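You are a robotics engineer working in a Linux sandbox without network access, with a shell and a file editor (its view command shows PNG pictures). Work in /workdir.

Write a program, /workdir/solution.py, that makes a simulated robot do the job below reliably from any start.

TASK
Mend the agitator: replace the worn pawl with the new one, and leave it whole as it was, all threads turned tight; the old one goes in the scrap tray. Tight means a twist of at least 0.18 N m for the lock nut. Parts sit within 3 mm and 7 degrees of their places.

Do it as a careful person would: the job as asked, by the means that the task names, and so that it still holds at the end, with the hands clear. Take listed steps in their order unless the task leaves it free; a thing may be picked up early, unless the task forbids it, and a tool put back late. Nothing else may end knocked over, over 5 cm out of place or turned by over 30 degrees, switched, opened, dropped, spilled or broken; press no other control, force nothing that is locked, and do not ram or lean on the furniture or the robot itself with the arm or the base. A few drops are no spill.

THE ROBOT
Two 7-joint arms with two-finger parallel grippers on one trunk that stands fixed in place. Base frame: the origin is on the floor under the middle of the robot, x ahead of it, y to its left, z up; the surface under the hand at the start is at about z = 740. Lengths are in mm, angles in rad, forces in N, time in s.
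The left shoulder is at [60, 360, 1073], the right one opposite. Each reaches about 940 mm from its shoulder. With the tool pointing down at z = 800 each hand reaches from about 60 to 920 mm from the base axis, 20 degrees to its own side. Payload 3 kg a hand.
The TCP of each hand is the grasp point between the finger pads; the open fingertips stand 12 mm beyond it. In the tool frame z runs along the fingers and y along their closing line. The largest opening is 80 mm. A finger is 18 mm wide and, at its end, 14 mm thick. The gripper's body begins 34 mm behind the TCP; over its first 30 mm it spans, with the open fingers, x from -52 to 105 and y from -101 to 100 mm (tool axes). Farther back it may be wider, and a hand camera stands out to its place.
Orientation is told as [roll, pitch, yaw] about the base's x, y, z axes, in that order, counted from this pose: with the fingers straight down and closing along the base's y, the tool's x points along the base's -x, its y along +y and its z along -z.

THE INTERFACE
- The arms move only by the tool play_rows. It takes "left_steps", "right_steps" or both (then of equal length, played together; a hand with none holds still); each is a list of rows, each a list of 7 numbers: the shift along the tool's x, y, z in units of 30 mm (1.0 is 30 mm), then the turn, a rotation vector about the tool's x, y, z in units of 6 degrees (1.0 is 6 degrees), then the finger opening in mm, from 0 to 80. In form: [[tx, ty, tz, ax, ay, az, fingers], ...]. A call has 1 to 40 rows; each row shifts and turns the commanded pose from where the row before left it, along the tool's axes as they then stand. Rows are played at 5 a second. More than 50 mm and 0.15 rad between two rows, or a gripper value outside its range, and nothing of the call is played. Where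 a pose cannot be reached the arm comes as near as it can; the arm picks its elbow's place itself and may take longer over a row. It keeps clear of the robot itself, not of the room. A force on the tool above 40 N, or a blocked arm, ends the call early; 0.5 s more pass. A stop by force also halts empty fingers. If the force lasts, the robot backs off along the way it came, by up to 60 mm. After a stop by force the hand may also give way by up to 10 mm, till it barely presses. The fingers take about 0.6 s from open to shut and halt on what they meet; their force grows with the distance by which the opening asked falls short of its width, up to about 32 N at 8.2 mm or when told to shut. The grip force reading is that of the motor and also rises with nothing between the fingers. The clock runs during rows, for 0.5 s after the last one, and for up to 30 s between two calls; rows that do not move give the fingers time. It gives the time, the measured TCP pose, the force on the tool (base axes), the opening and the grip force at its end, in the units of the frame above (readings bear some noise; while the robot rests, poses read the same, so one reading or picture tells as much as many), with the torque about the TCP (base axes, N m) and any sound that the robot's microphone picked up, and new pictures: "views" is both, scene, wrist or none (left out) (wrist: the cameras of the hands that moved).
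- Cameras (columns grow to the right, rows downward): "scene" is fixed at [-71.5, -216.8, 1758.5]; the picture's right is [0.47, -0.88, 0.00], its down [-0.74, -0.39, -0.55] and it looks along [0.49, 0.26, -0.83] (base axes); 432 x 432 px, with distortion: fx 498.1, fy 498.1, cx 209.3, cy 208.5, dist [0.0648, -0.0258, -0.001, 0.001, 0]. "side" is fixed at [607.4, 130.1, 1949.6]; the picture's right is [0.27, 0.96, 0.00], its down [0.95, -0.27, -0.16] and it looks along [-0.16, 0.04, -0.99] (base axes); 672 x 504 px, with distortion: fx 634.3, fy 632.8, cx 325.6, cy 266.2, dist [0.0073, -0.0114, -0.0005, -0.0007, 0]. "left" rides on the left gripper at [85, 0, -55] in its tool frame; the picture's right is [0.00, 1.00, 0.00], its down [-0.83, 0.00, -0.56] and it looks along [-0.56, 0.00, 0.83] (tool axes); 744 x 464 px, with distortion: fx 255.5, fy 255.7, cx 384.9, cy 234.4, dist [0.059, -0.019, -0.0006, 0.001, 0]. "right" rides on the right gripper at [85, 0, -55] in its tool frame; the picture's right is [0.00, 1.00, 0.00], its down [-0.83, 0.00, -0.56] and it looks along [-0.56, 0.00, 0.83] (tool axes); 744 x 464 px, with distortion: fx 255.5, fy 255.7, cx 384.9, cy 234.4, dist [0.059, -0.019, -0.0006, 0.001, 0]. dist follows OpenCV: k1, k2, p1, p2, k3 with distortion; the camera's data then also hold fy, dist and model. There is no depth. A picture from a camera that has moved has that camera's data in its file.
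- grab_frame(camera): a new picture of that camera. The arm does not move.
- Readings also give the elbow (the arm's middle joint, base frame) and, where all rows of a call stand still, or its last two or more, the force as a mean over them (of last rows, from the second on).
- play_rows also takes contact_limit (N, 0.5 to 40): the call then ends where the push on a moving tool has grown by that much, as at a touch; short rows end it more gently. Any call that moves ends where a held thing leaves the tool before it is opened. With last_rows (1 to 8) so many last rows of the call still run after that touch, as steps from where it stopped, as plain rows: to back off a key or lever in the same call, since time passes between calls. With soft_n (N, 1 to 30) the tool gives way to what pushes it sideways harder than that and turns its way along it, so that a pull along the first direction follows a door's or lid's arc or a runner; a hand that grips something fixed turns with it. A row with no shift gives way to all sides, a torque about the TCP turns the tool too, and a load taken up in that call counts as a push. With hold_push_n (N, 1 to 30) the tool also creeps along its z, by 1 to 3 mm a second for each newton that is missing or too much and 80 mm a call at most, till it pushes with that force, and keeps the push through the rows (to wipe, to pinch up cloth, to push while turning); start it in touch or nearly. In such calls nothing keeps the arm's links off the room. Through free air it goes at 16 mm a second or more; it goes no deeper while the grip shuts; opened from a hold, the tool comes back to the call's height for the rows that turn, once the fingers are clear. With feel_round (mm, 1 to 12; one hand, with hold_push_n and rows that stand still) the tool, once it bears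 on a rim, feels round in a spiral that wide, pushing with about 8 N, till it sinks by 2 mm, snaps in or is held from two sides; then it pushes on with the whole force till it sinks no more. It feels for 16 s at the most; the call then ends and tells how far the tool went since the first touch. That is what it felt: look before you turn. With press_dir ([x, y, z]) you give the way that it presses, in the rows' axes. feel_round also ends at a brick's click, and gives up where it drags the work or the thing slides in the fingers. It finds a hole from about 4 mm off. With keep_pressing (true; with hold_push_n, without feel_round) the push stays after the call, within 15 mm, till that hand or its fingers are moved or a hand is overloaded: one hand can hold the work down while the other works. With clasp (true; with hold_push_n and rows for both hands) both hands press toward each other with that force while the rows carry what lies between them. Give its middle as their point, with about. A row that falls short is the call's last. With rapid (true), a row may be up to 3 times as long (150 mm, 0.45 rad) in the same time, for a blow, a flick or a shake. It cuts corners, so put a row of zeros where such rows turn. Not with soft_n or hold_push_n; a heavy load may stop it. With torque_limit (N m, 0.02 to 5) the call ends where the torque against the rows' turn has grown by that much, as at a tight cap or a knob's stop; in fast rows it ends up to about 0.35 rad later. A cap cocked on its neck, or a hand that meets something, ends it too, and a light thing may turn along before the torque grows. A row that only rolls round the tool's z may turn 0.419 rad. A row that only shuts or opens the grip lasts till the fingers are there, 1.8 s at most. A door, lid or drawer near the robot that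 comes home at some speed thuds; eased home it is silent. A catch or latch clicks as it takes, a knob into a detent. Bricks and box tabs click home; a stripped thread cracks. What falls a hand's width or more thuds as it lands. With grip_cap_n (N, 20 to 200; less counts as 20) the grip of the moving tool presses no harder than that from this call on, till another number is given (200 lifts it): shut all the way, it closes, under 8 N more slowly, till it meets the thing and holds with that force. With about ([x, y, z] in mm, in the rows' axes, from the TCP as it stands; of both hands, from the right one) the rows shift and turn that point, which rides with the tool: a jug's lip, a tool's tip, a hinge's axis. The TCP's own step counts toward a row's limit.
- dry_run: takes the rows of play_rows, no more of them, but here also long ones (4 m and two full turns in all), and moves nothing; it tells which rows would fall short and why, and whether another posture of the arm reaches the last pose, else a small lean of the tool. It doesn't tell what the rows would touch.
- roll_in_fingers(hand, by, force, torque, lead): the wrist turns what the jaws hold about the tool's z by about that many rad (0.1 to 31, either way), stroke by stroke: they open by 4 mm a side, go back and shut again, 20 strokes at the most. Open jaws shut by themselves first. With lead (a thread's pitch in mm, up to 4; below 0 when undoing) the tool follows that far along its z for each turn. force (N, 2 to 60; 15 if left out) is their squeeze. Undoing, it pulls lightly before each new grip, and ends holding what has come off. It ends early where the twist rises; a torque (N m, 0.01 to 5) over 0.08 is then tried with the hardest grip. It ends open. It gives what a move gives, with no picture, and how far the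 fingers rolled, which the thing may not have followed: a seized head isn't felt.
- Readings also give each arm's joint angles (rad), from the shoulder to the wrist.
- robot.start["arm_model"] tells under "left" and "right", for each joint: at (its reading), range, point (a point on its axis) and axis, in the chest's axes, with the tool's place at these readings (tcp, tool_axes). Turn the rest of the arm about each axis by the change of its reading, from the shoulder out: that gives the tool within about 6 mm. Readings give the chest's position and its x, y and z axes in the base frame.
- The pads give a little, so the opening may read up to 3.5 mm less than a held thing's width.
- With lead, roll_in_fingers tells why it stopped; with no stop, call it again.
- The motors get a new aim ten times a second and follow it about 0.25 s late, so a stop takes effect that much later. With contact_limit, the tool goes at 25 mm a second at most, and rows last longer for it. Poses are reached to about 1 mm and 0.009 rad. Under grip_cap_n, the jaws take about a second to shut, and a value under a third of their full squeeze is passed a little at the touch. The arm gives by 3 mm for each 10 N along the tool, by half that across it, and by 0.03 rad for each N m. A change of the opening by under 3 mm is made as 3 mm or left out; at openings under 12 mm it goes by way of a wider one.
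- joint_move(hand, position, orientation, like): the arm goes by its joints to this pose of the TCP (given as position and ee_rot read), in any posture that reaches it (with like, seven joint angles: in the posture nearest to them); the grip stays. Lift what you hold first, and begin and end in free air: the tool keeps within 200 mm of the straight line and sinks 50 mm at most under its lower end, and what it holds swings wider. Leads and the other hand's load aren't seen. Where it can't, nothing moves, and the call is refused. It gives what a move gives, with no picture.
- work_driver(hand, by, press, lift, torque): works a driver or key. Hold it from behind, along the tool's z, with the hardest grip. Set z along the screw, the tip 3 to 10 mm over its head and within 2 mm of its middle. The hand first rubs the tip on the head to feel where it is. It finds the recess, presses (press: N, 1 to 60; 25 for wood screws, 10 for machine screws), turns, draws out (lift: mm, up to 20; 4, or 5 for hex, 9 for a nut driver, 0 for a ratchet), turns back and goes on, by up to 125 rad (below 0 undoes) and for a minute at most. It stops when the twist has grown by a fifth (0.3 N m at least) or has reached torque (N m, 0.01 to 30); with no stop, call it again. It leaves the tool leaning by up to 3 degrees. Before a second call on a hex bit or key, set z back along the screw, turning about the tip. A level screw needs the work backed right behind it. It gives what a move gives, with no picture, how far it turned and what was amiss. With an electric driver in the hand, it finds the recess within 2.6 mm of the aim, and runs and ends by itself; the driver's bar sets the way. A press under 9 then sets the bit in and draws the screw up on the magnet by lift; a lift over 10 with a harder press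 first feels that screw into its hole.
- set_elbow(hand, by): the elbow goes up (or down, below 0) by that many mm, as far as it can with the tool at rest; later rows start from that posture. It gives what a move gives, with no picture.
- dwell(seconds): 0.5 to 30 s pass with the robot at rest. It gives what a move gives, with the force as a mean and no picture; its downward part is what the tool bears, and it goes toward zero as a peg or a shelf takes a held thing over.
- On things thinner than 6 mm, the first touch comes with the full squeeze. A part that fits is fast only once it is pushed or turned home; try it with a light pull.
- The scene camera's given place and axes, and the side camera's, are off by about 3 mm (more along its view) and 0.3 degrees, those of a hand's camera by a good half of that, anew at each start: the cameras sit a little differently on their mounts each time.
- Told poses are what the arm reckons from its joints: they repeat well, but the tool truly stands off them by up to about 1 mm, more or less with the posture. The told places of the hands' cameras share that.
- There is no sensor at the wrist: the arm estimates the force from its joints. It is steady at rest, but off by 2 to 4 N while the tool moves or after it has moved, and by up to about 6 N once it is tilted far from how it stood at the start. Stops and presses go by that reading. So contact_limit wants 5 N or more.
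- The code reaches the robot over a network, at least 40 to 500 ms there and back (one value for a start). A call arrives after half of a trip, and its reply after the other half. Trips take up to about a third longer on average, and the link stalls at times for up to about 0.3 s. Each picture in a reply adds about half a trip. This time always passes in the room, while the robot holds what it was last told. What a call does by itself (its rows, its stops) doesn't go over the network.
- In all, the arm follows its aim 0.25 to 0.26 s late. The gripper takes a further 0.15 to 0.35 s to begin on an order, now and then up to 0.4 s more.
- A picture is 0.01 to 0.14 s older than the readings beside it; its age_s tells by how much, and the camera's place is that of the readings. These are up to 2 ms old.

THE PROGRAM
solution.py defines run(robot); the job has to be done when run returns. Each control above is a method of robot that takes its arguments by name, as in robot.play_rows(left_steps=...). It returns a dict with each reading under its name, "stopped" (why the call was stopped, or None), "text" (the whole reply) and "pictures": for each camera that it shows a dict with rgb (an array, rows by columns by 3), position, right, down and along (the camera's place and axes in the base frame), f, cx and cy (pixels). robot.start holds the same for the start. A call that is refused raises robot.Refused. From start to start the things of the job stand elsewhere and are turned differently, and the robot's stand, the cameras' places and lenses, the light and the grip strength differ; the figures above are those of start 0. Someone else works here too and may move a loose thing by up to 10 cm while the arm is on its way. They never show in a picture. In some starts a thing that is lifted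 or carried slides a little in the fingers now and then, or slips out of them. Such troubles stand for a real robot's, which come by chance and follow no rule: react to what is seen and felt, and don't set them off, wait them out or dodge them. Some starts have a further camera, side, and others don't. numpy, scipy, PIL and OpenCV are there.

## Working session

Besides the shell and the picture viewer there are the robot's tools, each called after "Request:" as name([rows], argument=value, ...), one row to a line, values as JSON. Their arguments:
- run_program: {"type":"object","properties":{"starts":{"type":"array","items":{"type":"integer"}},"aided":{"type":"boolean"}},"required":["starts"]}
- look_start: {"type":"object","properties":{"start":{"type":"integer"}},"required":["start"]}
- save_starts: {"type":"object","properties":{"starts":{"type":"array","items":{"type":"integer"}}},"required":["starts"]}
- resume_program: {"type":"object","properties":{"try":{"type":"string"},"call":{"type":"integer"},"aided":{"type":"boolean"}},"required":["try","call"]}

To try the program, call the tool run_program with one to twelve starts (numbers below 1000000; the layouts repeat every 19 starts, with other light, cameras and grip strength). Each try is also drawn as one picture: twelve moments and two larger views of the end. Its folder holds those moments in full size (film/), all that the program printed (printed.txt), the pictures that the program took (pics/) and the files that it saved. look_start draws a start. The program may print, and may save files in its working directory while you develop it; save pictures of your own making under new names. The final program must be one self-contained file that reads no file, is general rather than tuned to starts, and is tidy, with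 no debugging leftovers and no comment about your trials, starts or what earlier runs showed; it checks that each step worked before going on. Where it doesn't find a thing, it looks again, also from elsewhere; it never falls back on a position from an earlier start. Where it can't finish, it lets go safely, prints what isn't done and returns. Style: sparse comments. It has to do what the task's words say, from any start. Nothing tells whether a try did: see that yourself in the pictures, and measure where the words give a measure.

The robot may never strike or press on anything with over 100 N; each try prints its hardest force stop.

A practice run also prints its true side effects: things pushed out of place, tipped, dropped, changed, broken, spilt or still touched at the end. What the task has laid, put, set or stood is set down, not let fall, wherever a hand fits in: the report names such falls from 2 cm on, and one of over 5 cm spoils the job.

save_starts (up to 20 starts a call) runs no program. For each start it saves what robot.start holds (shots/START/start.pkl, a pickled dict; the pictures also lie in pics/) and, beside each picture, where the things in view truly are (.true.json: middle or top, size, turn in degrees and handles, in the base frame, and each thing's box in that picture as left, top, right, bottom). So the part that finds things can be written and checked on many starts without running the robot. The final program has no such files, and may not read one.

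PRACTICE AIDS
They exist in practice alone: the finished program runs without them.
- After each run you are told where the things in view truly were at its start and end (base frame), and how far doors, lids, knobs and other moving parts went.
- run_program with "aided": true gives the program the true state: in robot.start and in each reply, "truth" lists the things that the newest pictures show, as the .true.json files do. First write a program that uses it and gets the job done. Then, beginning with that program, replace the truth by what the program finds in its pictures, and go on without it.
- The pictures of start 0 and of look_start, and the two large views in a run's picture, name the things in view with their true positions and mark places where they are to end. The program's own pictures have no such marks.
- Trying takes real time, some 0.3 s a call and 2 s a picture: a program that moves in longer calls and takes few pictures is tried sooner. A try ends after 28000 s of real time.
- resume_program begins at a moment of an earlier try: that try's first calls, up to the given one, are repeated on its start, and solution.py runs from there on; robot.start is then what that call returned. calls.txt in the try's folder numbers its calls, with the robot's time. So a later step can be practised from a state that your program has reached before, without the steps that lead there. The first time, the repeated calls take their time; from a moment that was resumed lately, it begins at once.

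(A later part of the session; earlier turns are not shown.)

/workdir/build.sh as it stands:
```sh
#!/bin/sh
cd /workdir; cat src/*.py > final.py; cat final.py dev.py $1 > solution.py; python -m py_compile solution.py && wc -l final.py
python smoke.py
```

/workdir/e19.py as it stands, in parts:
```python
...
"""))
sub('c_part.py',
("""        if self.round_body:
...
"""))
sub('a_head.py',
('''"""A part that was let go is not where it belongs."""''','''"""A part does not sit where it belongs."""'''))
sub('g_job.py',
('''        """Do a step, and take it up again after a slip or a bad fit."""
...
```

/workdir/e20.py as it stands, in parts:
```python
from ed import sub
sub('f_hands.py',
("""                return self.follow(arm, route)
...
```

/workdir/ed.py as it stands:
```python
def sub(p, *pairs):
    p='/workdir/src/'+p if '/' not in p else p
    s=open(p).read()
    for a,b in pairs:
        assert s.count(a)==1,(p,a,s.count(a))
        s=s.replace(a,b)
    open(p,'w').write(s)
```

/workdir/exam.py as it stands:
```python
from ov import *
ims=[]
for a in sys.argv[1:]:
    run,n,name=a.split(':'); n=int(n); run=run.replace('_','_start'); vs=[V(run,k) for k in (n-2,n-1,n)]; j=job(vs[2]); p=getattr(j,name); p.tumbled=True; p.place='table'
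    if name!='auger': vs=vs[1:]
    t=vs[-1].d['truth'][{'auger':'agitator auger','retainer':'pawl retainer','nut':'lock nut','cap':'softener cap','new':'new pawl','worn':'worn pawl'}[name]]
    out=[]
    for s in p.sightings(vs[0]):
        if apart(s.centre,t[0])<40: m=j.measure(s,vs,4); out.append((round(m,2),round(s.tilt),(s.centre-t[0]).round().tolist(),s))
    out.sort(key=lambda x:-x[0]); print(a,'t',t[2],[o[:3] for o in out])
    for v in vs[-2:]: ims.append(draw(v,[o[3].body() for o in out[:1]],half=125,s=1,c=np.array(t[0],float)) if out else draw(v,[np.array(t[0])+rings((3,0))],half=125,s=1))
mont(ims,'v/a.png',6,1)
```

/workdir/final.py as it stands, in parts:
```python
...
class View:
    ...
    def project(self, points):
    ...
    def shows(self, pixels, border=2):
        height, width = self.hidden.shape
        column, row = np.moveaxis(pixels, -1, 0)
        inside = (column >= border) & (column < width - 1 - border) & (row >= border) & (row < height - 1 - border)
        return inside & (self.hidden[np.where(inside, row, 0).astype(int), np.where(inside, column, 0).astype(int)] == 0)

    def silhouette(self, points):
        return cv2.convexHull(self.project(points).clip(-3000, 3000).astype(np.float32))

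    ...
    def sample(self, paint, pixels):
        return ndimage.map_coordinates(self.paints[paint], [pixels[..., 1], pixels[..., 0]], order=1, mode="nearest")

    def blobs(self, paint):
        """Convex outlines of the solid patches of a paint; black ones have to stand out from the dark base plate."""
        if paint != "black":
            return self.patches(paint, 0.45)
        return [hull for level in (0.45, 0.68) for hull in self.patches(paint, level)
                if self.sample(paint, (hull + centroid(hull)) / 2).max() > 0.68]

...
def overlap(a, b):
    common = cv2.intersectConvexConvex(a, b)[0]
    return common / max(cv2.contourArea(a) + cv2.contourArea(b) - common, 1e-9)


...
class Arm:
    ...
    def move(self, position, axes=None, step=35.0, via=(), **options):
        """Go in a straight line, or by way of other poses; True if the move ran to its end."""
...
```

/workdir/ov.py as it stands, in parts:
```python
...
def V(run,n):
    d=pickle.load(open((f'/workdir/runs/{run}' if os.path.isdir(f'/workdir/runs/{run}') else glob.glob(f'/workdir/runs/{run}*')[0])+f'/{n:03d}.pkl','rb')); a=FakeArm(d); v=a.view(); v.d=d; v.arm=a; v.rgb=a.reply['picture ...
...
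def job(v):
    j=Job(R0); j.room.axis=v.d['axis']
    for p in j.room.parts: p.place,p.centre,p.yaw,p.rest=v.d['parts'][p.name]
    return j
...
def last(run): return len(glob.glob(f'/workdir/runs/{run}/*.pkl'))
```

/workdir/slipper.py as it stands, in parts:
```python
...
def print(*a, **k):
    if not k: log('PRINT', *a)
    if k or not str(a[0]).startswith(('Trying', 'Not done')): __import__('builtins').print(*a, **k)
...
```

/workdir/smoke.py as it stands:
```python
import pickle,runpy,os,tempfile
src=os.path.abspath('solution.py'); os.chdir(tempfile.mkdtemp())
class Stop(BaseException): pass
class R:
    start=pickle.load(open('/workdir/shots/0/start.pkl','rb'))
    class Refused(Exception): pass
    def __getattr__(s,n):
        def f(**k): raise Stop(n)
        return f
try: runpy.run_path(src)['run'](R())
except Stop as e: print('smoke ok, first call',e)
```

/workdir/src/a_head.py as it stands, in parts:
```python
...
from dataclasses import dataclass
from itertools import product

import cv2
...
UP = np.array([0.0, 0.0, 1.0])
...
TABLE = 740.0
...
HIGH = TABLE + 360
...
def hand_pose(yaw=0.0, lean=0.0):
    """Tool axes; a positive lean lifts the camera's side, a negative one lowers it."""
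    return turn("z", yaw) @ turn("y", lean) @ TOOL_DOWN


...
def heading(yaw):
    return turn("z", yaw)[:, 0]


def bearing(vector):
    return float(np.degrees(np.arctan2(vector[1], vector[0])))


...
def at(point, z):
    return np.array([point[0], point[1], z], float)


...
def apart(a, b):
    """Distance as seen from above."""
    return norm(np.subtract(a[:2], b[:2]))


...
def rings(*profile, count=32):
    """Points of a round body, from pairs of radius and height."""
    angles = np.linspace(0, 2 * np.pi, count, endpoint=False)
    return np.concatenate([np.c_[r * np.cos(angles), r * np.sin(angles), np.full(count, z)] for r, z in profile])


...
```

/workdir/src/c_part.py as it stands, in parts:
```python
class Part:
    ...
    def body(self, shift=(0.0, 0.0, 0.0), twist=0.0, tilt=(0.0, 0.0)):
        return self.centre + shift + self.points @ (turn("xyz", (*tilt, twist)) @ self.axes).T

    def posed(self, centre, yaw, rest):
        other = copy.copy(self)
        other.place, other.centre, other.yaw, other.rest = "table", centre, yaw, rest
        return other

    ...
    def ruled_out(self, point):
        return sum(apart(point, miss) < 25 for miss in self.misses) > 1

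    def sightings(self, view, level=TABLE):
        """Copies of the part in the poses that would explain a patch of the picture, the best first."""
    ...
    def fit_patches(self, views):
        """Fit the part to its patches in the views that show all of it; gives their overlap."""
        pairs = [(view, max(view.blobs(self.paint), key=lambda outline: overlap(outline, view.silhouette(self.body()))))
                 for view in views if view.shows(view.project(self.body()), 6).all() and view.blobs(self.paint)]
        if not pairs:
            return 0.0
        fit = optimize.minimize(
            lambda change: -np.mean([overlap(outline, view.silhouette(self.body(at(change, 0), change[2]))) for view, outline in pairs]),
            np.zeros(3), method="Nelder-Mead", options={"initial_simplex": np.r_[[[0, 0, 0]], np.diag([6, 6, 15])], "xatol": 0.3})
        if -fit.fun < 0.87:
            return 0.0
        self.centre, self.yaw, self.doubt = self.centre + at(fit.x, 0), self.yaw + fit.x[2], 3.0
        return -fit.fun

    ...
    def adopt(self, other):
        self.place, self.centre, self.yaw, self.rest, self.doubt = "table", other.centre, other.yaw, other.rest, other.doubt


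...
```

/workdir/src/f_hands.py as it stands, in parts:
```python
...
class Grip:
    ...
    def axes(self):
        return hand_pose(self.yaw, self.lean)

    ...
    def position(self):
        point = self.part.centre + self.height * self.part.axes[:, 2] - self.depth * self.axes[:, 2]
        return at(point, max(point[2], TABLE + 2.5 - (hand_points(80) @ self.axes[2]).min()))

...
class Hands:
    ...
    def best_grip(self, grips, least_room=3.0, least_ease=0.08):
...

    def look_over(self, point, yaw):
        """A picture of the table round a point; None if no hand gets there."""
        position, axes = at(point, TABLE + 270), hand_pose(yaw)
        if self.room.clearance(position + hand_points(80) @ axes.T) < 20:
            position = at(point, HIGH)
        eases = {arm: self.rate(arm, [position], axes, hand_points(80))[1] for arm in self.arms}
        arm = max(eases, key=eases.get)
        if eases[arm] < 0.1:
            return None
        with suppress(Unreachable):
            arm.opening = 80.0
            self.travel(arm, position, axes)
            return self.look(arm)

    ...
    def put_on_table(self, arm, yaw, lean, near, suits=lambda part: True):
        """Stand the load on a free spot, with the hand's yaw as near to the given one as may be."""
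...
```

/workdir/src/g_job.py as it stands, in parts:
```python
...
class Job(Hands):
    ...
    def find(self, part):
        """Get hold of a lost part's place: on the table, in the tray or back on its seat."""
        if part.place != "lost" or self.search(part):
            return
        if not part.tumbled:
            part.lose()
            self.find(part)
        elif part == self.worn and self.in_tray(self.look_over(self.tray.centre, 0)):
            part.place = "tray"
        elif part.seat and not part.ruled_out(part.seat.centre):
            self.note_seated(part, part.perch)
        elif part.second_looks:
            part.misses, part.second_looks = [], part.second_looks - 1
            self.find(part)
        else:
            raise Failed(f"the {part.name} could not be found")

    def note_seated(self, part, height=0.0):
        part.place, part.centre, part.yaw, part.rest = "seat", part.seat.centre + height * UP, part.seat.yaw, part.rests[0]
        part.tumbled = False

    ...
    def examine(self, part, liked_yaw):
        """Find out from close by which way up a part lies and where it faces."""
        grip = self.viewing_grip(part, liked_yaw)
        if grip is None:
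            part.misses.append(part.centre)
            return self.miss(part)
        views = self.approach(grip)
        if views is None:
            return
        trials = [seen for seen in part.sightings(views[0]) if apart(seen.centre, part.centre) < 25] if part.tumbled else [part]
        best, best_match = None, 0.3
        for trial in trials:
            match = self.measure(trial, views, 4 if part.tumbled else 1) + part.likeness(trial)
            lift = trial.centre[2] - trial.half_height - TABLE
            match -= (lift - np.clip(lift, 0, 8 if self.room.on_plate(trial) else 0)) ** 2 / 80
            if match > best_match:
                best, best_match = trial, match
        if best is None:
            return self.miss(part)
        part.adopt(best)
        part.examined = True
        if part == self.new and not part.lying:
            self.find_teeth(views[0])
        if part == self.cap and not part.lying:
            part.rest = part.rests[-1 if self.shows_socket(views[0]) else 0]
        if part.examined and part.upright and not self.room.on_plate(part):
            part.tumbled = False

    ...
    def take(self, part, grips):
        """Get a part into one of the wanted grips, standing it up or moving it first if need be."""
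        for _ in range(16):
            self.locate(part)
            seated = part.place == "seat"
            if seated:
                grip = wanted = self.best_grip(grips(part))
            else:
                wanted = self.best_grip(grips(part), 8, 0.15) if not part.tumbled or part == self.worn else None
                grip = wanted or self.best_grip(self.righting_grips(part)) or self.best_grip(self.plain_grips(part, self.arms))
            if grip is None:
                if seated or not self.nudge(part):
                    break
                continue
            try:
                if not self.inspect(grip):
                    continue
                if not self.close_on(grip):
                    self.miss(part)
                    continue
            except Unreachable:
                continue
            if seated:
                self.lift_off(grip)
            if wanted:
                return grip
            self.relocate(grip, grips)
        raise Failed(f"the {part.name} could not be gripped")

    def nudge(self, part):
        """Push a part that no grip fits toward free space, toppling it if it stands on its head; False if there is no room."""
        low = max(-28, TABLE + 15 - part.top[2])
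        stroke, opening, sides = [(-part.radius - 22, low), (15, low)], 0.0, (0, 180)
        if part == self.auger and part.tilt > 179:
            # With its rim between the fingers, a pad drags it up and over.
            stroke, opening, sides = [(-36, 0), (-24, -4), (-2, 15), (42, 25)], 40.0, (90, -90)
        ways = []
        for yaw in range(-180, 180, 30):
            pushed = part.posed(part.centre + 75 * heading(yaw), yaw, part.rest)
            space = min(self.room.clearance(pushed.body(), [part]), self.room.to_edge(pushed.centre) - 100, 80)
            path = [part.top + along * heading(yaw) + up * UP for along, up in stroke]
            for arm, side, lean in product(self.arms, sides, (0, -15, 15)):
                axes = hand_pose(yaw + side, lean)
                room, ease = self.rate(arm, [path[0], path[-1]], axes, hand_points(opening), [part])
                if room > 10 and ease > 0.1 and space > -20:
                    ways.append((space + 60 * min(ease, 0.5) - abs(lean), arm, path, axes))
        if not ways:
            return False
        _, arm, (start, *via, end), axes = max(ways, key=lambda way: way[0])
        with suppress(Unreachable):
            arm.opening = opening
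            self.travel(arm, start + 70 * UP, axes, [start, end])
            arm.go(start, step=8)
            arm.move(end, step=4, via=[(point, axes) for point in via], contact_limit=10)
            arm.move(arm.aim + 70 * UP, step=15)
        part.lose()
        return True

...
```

View /workdir/v/a.png

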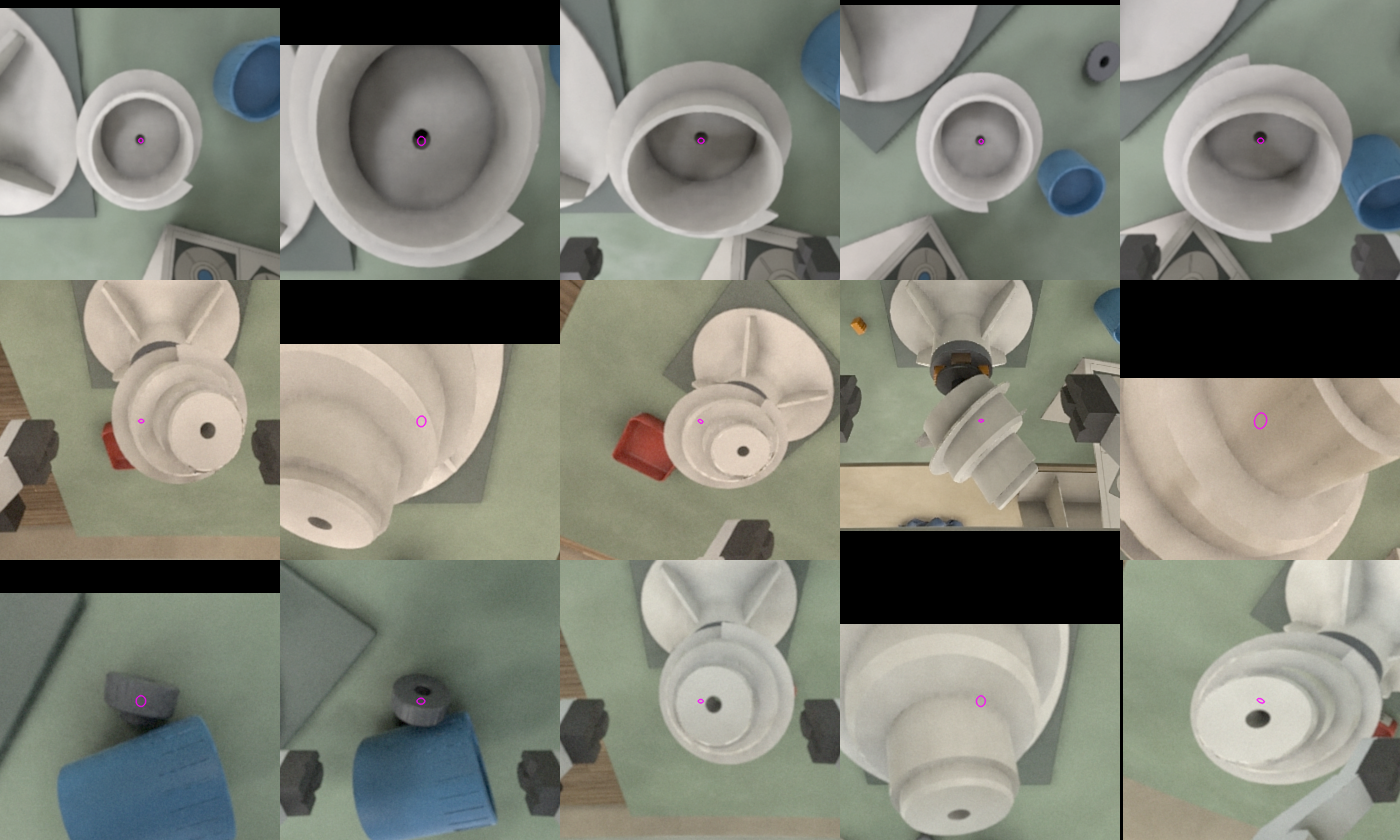

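```bash
cd /workdir && cat > e22.py <<'E'
from ed import sub
sub('c_part.py',
('''        """Fit the part to its patches in the views that show all of it; gives their overlap."""
        pairs = [(view, max(view.blobs(self.paint), key=lambda outline: overlap(outline, view.silhouette(self.body()))))
                 for view in views if view.shows(view.project(self.body()), 6).all() and view.blobs(self.paint)]
        if not pairs:
''','''        """Fit the part to its patches in the views that show all of it and by itself; gives their overlap."""
        pairs = [(view, outline) for view in views if view.shows(view.project(self.body()), 6).all()
                 for outline in view.blobs(self.paint) if overlap(outline, view.silhouette(self.body())) > 0.65]
        if not pairs:
'''))
sub('f_hands.py',
('''    def look_over(self, point, yaw):''','''    def look_over(self, point, yaw, height=TABLE + 270):'''),
('''position, axes = at(point, TABLE + 270), hand_pose(yaw)''','''position, axes = at(point, height), hand_pose(yaw)'''))
sub('g_job.py',
('''        elif part.seat and not part.ruled_out(part.seat.centre):
''','''        elif part == self.auger and self.hangs_on_shaft(part):
            part.examined = True
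        elif part.seat and not part.ruled_out(part.seat.centre):
'''),
('''    def note_seated(self''','''    def hangs_on_shaft(self, auger):
        """Whether the auger has caught, cocked, on the shaft's end; the hole in its top tells which way."""
        poses = [auger.posed(self.room.axis + 28 * heading(yaw) + 189 * UP, yaw, auger.rests[2]) for yaw in range(0, 360, 2)]
        for view in filter(None, (self.look_over(self.room.axis, yaw, HIGH) for yaw in (0, -90, 90, 180))):
            hole, rim = (view.sample("dark", view.project([pose.centre + rings((radius, 46)) @ pose.axes.T for pose in poses]))
                         for radius in (2, 11))
            contrast = hole.mean(axis=1) - rim.max(axis=1)
            if contrast.max() > 0.5:
                auger.adopt(poses[contrast.argmax()])
                return True
        return False

    def note_seated(self'''),
('''        trials = [seen for seen in part.sightings(views[0]) if apart(seen.centre, part.centre) < 25] if part.tumbled else [part]
        best, best_match = None, 0.3
''','''        near = ([seen for seen in part.sightings(view) if apart(seen.centre, part.centre) < 25] for view in views)
        trials = next(filter(None, near), []) if part.tumbled else [part]
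        best, best_match = None, 0.3
'''),
('''                if seated or not self.nudge(part):
''','''                if seated or not (self.make_room(part) or self.nudge(part)):
'''),
('''    def nudge(self, part):''','''    def make_room(self, part):
        """Stand a neighbour that hems the part in elsewhere; False if there is none to move."""
        grips = partial(self.plain_grips, arms=self.arms)
        for other in self.stack:
            if (other != part and other.place == "table" and apart(other.centre, part.centre) < other.radius + part.radius + 45
                    and self.best_grip(grips(other))):
                grip = self.take(other, grips)
                self.put_on_table(grip.arm, grip.yaw, grip.lean, 3 * other.centre - 2 * part.centre)
                return True
        return False

    def nudge(self, part):'''))
sub('a_head.py',("from itertools import product\n","from functools import partial\nfrom itertools import product\n"))
E
python e22.py && ./build.sh && cat > t.py <<'E'
from ov import *
for run in ('036_start3','036_start9','036_start8'):
    out=[]
    for n in range(12,min(last(run),60) if run[-1]!='8' else last(run)):
        view=V(run,n); j=job(view); auger=j.auger
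        if apart(view.arm.position,j.room.axis)>170: continue
        poses = [auger.posed(j.room.axis + 28 * heading(yaw) + 189 * UP, yaw, auger.rests[2]) for yaw in range(0, 360, 2)]
        hole, rim = (view.sample("dark", view.project([pose.centre + rings((radius, 46)) @ pose.axes.T for pose in poses])) for radius in (2, 11))
        c = hole.mean(axis=1) - rim.max(axis=1); 
        if c.max()>.2 or run[-1]!='8': out.append(f'{n}(z{view.arm.position[2]-740:.0f}):{c.max():.1f}@{c.argmax()*2}')
    t=V(run,last(run)).d['truth']['agitator auger']; print(run,t,round(bearing(t[0]-j.room.axis)),*out)
E
python t.py; python exam.py 036_1:30:auger 036_1:36:auger 036_1:50:auger 036_1:64:auger 032_2:21:auger 036_18:43:auger | sed 's/np.float64//g' | cut -c1-250
```

```text
1743 final.py
smoke ok, first call joint_move
036_start3 ([539.0, 178.0, 928.0], -65.0, 40) 140 12(z238):-0.0@272 13(z220):0.2@116 14(z270):0.9@68 15(z270):1.3@68 16(z270):0.3@66 18(z269):-0.0@276 25(z238):-0.0@332 26(z221):1.1@144 27(z239):-0.0@286 28(z221):1.2@144 29(z271):1.6@140 30(z271):1.0@134 31(z272):0.2@270 32(z270):1.5@140 40(z270):1.4@140 41(z269):1.0@134 42(z269):0.0@272 43(z270):1.6@140 51(z239):-0.0@336 52(z221):1.2@144 53(z238):-0.0@340 54(z221):1.1@142 55(z270):1.4@140 56(z271):0.9@134 57(z268):0.2@272 58(z269):1.6@140
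036_start9 ([588.0, 177.0, 928.0], -62.0, 40) 143 12(z239):-0.0@328 13(z221):0.1@158 14(z270):1.6@104 15(z270):1.3@102 16(z270):0.7@104 18(z269):0.6@104 25(z240):1.0@104 26(z222):0.8@144 27(z239):0.1@112 28(z221):0.9@144 29(z270):1.3@140 30(z270):1.2@138 31(z270):0.1@272 32(z269):1.3@140 40(z269):1.4@140 41(z271):0.9@136 42(z271):0.1@274 43(z270):1.3@140 51(z239):0.2@264 52(z221):0.8@142 53(z238):0.0@112 54(z221):0.9@144 55(z270):1.2@140 56(z271):1.1@138 57(z267):0.1@274 58(z268):1.2@140
036_start8 ([760.0, 210.0, 883.0], -95.0, 0) 146 34(z270):0.2@128 52(z270):0.5@282
036_1:30:auger t 180 []
036_1:36:auger t 180 [((0.93), 180, [-0.0, -3.0, 0.0]), (0.0, 41, [11.0, 4.0, 16.0]), (0.0, 120, [11.0, 9.0, -1.0])]
036_1:50:auger t 180 []
036_1:64:auger t 180 []
032_2:21:auger t 119 [((0.94), 41, [-20.0, 1.0, 19.0]), ((0.93), 120, [-2.0, 4.0, 2.0]), ((0.89), 180, [-15.0, 5.0, 3.0]), (0.0, 0, [-5.0, 8.0, 3.0])]
036_18:43:auger t 0 [((0.9), 120, [8.0, -1.0, -1.0]), ((0.9), 41, [-4.0, -17.0, 16.0]), ((0.88), 0, [-1.0, -1.0, 0.0]), (0.0, 180, [-1.0, -6.0, 0.0])]
```

```bash
cd /workdir && ls && wc -l src/*.py && cat build.sh && ls runs | tail -5
```

```text
__pycache__
aided.py
aided2.py
arm0.py
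armchk.py
armchk2.py
body.py
build.sh
cap.py
capflip.py
capsheet.py
cases.py
col.py
cover.py
dbg0.py
dev.py
drops.py
e1.py
e10.py
e11.py
e12.py
e13.py
e14.py
e15.py
e16.py
e17.py
e18.py
e19.py
e2.py
e20.py
e21.py
e22.py
e3.py
e4.py
e5.py
e6.py
e7.py
e8.py
e9.py
ease.py
ed.py
exam.py
final.py
force.sh
geo.py
layouts.py
lib0.py
mapchk.py
mont.py
moved.py
moves.py
nom.py
old
ov.py
pad.pkl
padcal.py
pics
plan.py
runs
shots
slipper.py
slips.py
smoke.py
solution.py
src
src_old
start0
swl.py
t.py
t1.py
t2.py
t3.py
t4.py
t5.py
t6.py
teeth2.py
toss.py
toss0.py
tossum.py
v
vt.py
vt2.py
vt3.py
vw.py
why.sh
  123 src/a_head.py
  200 src/b_view.py
  230 src/c_part.py
   77 src/d_kin.py
  209 src/e_arm.py
  289 src/f_hands.py
  615 src/g_job.py
 1743 total
#!/bin/sh
cd /workdir; cat src/*.py > final.py; cat final.py dev.py $1 > solution.py; python -m py_compile solution.py && wc -l final.py
python smoke.py
036_start3
036_start5
036_start7
036_start8
036_start9
```

```bash
cd /workdir && cat src/a_head.py src/b_view.py
```

```text
"""Replace the worn pawl of a washing machine agitator.

Cap, lock nut, auger and retainer are taken off and parked, the pawls are swapped and
the stack is built up again. Lengths are in mm and angles in degrees, in the base frame.
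"""
import copy
from contextlib import suppress
from dataclasses import dataclass
from functools import partial
from itertools import product

import cv2
import numpy as np
from scipy import ndimage, optimize
from scipy.spatial import ConvexHull
from scipy.spatial.transform import Rotation

UP = np.array([0.0, 0.0, 1.0])
TOOL_DOWN = np.diag([-1.0, 1.0, -1.0])
CAMERA = np.array([85.0, 0.0, -55.0])
# The outline of an open finger's pad as the hand's camera sees it, in the tool frame.
PAD = np.array([[9.1, 48.6, 9.1], [9.1, 38.5, 9.0], [-0.5, 41.5, 13.5], [-0.3, 41.5, 11.9], [-3.3, 40.0, 12.0],
                [-7.3, 40.0, 10.2], [-7.6, 40.0, 5.9], [-8.0, 41.5, 3.9], [-11.2, 41.5, 2.8], [-9.3, 40.4, -5.2],
                [-9.6, 48.7, -5.2], [7.1, 48.5, -5.2], [9.1, 49.0, -5.7], [9.1, 49.5, 7.4]])

TABLE = 740.0
TRAY_FLOOR = TABLE + 4
SHAFT_TOP = TABLE + 213
TALLEST = TABLE + 270
HIGH = TABLE + 360
PAWL_CIRCLE = 26.0
PLATE = 115.0
FOREARM = 60.0
# Places round the agitator from which the whole table can be seen: x, y and the hand's yaw.
SEARCH_STANDS = [(-160, 0, 0), (-160, 260, 0), (-160, -260, 0), (-160, 500, 0), (-160, -500, 0),
                 (60, 170, -40), (60, -170, 40), (140, -330, 0)]


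class Failed(Exception):
    """A step could not be done."""


class Unreachable(Failed):
    """A hand can't get to a pose."""


class Misplaced(Failed):
    """A part does not sit where it belongs."""


class Dropped(Failed):
    """A held part has left the fingers."""

    def __init__(self, arm, part):
        super().__init__(f"the {part.name} slipped out of the fingers")
        self.arm, self.part = arm, part


def turn(axis, degrees):
    return Rotation.from_euler(axis, degrees, degrees=True).as_matrix()


def hand_pose(yaw=0.0, lean=0.0):
    """Tool axes; a positive lean lifts the camera's side, a negative one lowers it."""
    return turn("z", yaw) @ turn("y", lean) @ TOOL_DOWN


def yaw_of(axes):
    return float(np.degrees(np.arctan2(-axes[0, 1], axes[1, 1])))


def lean_of(axes):
    return float(np.degrees(np.arctan2(axes[2, 0], -axes[2, 2])))


def heading(yaw):
    return turn("z", yaw)[:, 0]


def bearing(vector):
    return float(np.degrees(np.arctan2(vector[1], vector[0])))


def wrap(degrees, period=360.0):
    return (degrees + period / 2) % period - period / 2


def at(point, z):
    return np.array([point[0], point[1], z], float)


def norm(vector):
    return float(np.linalg.norm(vector))


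def apart(a, b):
    """Distance as seen from above."""
    return norm(np.subtract(a[:2], b[:2]))


def angle_between(a, b):
    return float(np.degrees(Rotation.from_matrix(a.T @ b).magnitude()))


def rings(*profile, count=32):
    """Points of a round body, from pairs of radius and height."""
    angles = np.linspace(0, 2 * np.pi, count, endpoint=False)
    return np.concatenate([np.c_[r * np.cos(angles), r * np.sin(angles), np.full(count, z)] for r, z in profile])


def box(xs, ys, zs):
    return np.array([[x, y, z] for x in xs for y in ys for z in zs], float)


def hand_points(opening):
    """Points on the fingers, palm, camera and wrist, in the tool frame."""
    half, across = opening / 2, np.linspace(-101, 101, 9)
    return np.concatenate([
        box((-9, 9), (-half - 14, -half, half, half + 14), (12, -5)), box((-10, 10), (-half - 28, half + 28), (-20,)),
        box((-19, 0, 19), across, (-34,)), box((-30, 30), across, (-64, -100)), box((-52,), (-18, 18), (-44, -80)),
        box((78, 93), (-20, 20), (-49,)), box((50, 110), (-20, 20), (-72,)),
        rings((52, -105), (52, -160), (55, -230), count=8)])


class View:
    """A picture with its camera. Colours are taken relative to the table top."""

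    def __init__(self, picture, origin=None, table_colour=None):
        self.origin = np.array(picture["position"] if origin is None else origin, float)
        self.axes = np.array([picture["right"], picture["down"], picture["along"]], float)
        self.focal = np.array([picture["f"], picture.get("fy", picture["f"])], float)
        self.middle = np.array([picture["cx"], picture["cy"]], float)
        self.distortion = np.array(picture.get("dist", np.zeros(5)), float)
        rgb = cv2.GaussianBlur(picture["rgb"].astype(np.float32), (0, 0), 0.8) + 2
        self.hidden = np.zeros(rgb.shape[:2], np.uint8)
        self.table_colour = self.usual_colour(rgb) if table_colour is None else table_colour
        rgb /= self.table_colour
        total = rgb.sum(axis=2)
        red, blue = (rgb[..., 0] - rgb[..., 1]) / total, (rgb[..., 2] - rgb[..., 1]) / total
        tint = cv2.GaussianBlur(red, (0, 0), 1.0), cv2.GaussianBlur(blue, (0, 0), 1.0)
        self.table = (np.abs(tint[0]) < 0.03) & (np.abs(tint[1]) < 0.03) & (tint[0] + tint[1] < 0.035)
        level = np.median(total[self.table] if self.table.any() else total)
        shade, warmth = np.log(level / total), 3 * (rgb[..., 0] - rgb[..., 2]) / level
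        grey = np.minimum((tint[0] + tint[1]) / 0.08, 2.0 - np.abs(tint[0] - tint[1]) / 0.05).clip(0, 1)
        self.paints = {
            "blue": np.minimum((blue - red) / 0.27, blue / 0.15).clip(0, 1.2),
            "orange": np.minimum(warmth / 0.7, (0.06 - blue - 0.3 * red) / 0.04).clip(0, 1.2),
            "red": (np.minimum(red, red + blue) / 0.35).clip(0, 1.2),
            "brown": np.minimum((red - blue) / 0.13, np.minimum((0.27 - red) / 0.07, (0.4 - warmth) / 0.1)).clip(0, 1),
            "black": grey * (0.6 + 3 * shade).clip(0, 1),
            "white": grey * (1.4 - 3 * shade).clip(0, 1),
            "dark": shade,
            "light": -shade,
        }

    def usual_colour(self, rgb):
        grid = np.stack(np.meshgrid(np.arange(300.0, 850, 10), np.arange(-400.0, 600, 10), TABLE), -1)
        pixels = self.project(grid.reshape(-1, 3))
        column, row = pixels[self.shows(pixels)].round().astype(int).T
        colours = rgb[row, column]
        return np.median(colours / colours.sum(axis=1, keepdims=True), axis=0)

    def project(self, points):
        local = (np.asarray(points, float) - self.origin) @ self.axes.T
        depth = np.maximum(local[..., 2], 1.0)
        x, y = local[..., 0] / depth, local[..., 1] / depth
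        k1, k2, p1, p2, k3 = self.distortion
        r = np.minimum(x * x + y * y, 3.5)
        gain = 1 + r * (k1 + r * (k2 + r * k3))
        cross = 2 * np.clip(x * y, -2, 2)
        bent = [x * gain + p1 * cross + p2 * (r + 2 * np.minimum(x * x, r)),
                y * gain + p2 * cross + p1 * (r + 2 * np.minimum(y * y, r))]
        return np.stack(bent, axis=-1) * self.focal + self.middle

    def on_level(self, pixel, z):
        """Where the ray through a pixel meets a level plane; None if it never does."""
        flat = ((np.asarray(pixel, float) - self.middle) / self.focal).reshape(1, 1, 2)
        ray = np.r_[cv2.undistortPoints(flat, np.eye(3), self.distortion).ravel(), 1.0] @ self.axes
        if ray[2] > -0.05 or self.origin[2] <= z:
            return None
        return self.origin + ray * (z - self.origin[2]) / ray[2]

    def shows(self, pixels, border=2):
        height, width = self.hidden.shape
        column, row = np.moveaxis(pixels, -1, 0)
        inside = (column >= border) & (column < width - 1 - border) & (row >= border) & (row < height - 1 - border)
        return inside & (self.hidden[np.where(inside, row, 0).astype(int), np.where(inside, column, 0).astype(int)] == 0)

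    def silhouette(self, points):
        return cv2.convexHull(self.project(points).clip(-3000, 3000).astype(np.float32))

    def hide(self, points):
        cv2.fillConvexPoly(self.hidden, self.silhouette(points).round().astype(np.int32), 1)

    def without(self, bodies):
        view = copy.copy(self)
        view.hidden = self.hidden.copy()
        for points in bodies:
            view.hide(points)
        return view

    def sample(self, paint, pixels):
        return ndimage.map_coordinates(self.paints[paint], [pixels[..., 1], pixels[..., 0]], order=1, mode="nearest")

    def blobs(self, paint):
        """Convex outlines of the solid patches of a paint; black ones have to stand out from the dark base plate."""
        if paint != "black":
            return self.patches(paint, 0.45)
        return [hull for level in (0.45, 0.68) for hull in self.patches(paint, level)
                if self.sample(paint, (hull + centroid(hull)) / 2).max() > 0.68]

    def patches(self, paint, level):
        mask = ((self.paints[paint] > level) & (self.hidden == 0)).astype(np.uint8)
        if paint in ("black", "white", "brown"):
            mask = cv2.morphologyEx(mask, cv2.MORPH_OPEN, np.ones((3, 3), np.uint8))
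        hulls = []
        for contour in cv2.findContours(mask, cv2.RETR_LIST, cv2.CHAIN_APPROX_SIMPLE)[0]:
            area = -cv2.contourArea(contour, oriented=True)
            corners = (contour + [[-0.5, -0.5], [0.5, -0.5], [0.5, 0.5], [-0.5, 0.5]]).astype(np.float32)
            hull = cv2.convexHull(corners.reshape(-1, 1, 2))
            if area > max(12, 0.5 * cv2.contourArea(hull)):
                hulls.append(hull)
        return hulls

    def open_table(self):
        """The large patches of table colour, without the likes of it on other things."""
        solid = cv2.morphologyEx(self.table.astype(np.uint8), cv2.MORPH_OPEN, np.ones((5, 5), np.uint8))
        _, patches, stats, _ = cv2.connectedComponentsWithStats(solid, connectivity=4)
        return (solid > 0) & (stats[patches, cv2.CC_STAT_AREA] > 0.05 * solid.size)

    def table_share(self, pixels):
        column, row = pixels[self.shows(pixels)].astype(int).T
        return self.table[row, column].sum() / len(pixels)

    def table_around(self, outline):
        blend, normals = outline_samples(outline.reshape(-1, 2), True)
        return self.table_share(blend @ outline.reshape(-1, 2) + 6 * normals)


def centroid(outline):
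    moments = cv2.moments(outline)
    return np.array([moments["m10"], moments["m01"]]) / max(moments["m00"], 1e-9)


def overlap(a, b):
    common = cv2.intersectConvexConvex(a, b)[0]
    return common / max(cv2.contourArea(a) + cv2.contourArea(b) - common, 1e-9)


def outline_samples(pixels, convex):
    """Weights that blend the pixels into samples along their outline, and outward normals."""
    ring = np.arange(len(pixels))
    if convex:
        ring = cv2.convexHull(pixels.astype(np.float32), returnPoints=False).ravel()
    if cv2.contourArea(pixels[ring].astype(np.float32), oriented=True) < 0:
        ring = ring[::-1]
    edges = pixels[np.roll(ring, -1)] - pixels[ring]
    lengths = np.linalg.norm(edges, axis=1) + 1e-9
    ends = np.cumsum(lengths)
    count = int(np.clip(ends[-1] / 1.5, 24, 160))
    along = (np.arange(count) + 0.5) * ends[-1] / count
    edge = np.searchsorted(ends, along)
    share = (ends[edge] - along) / lengths[edge]
    blend = np.zeros((count, len(pixels)))
    blend[np.arange(count), ring[edge]] = share
    blend[np.arange(count), np.roll(ring, -1)[edge]] += 1 - share
    return blend, edges[edge, ::-1] * [1, -1] / lengths[edge, None]


def fit_outline(views, model, doubt, reach=8.0, convex=True):
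    """Fit a model's outline to the edges in the views.

    model maps small changes of pose to pairs of paint and points; doubt is the expected size of
    each change. Gives the changes and the share of the visible outline that lies on an edge, in
    the view where that is least.
    """
    doubt = np.array(doubt, float)
    change = np.zeros(len(doubt))
    for span in (reach, 0.6 * reach, 2.5, 2.0):
        steps = np.arange(-span - 2, span + 2.1, 0.5)
        bodies = model(change)
        nudged = [model(change + step) for step in 0.01 * np.eye(len(doubt))]
        gaps, slopes, owners, visible = [], [], [], np.zeros(len(views))
        for number, view in enumerate(views):
            for i, (paint, points) in enumerate(bodies):
                blend, normals = outline_samples(view.project(points).clip(-3000, 3000), convex)
                pixels = view.project(blend @ points)
                profile = view.sample(paint, pixels[:, None] + steps[:, None] * normals[:, None])
                drop = profile[:, :-6] - profile[:, 6:]
                peak = 1 + (drop * (1 - 0.3 * (steps[3:-3] / span) ** 2))[:, 1:-1].argmax(axis=1)
                before, top, after = (drop[np.arange(len(peak)), peak + k] for k in (-1, 0, 1))
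                gap = steps[3 + peak] + (0.25 * (after - before) / np.maximum(2 * top - before - after, 1e-6)).clip(-0.5, 0.5)
                slope = np.stack([((view.project(blend @ other[i][1]) - pixels) * normals).sum(axis=1) / 0.01
                                  for other in nudged], axis=1)
                shown = view.shows(pixels + 3 * normals) & view.shows(pixels - 3 * normals)
                used = shown & (top > 0.15)
                visible[number] += shown.sum()
                gaps.append(gap[used])
                slopes.append(slope[used])
                owners += [number] * used.sum()
        gaps, slopes = np.concatenate(gaps), np.concatenate(slopes)
        step, rest = np.zeros(len(doubt)), gaps
        for scale in np.geomspace(span, 0.35 * span, 6):
            weighted = slopes.T * 0.2 / (1 + (rest / scale) ** 2) ** 2
            step = np.linalg.solve(weighted @ slopes + np.diag(doubt ** -2), weighted @ gaps - change / doubt ** 2)
            rest = gaps - slopes @ step
        change = change + step
    hits = np.bincount(np.array(owners, int), np.abs(rest) < 1.5, len(views))
    return change, float(min(hits[visible > 11] / visible[visible > 11], default=0.0))


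def best_shift(views, bodies, radius):
    """The level shift that lays the bodies' outlines best on edges, by trying them all."""
    steps = np.linspace(-radius, radius, 19)
    shifts = box(steps, steps, (0,))
    score = -1e-3 * np.linalg.norm(shifts, axis=1) / radius
    for view in views:
        for paint, points in bodies:
            blend, normals = outline_samples(view.project(points).clip(-3000, 3000), True)
            pixels = view.project(shifts[:, None] + blend @ points)
            drop = view.sample(paint, pixels - 3 * normals) - view.sample(paint, pixels + 3 * normals)
            score += (drop.clip(-0.5, 0.5) * view.shows(pixels)).mean(axis=1)
    return shifts[score.argmax()]
```

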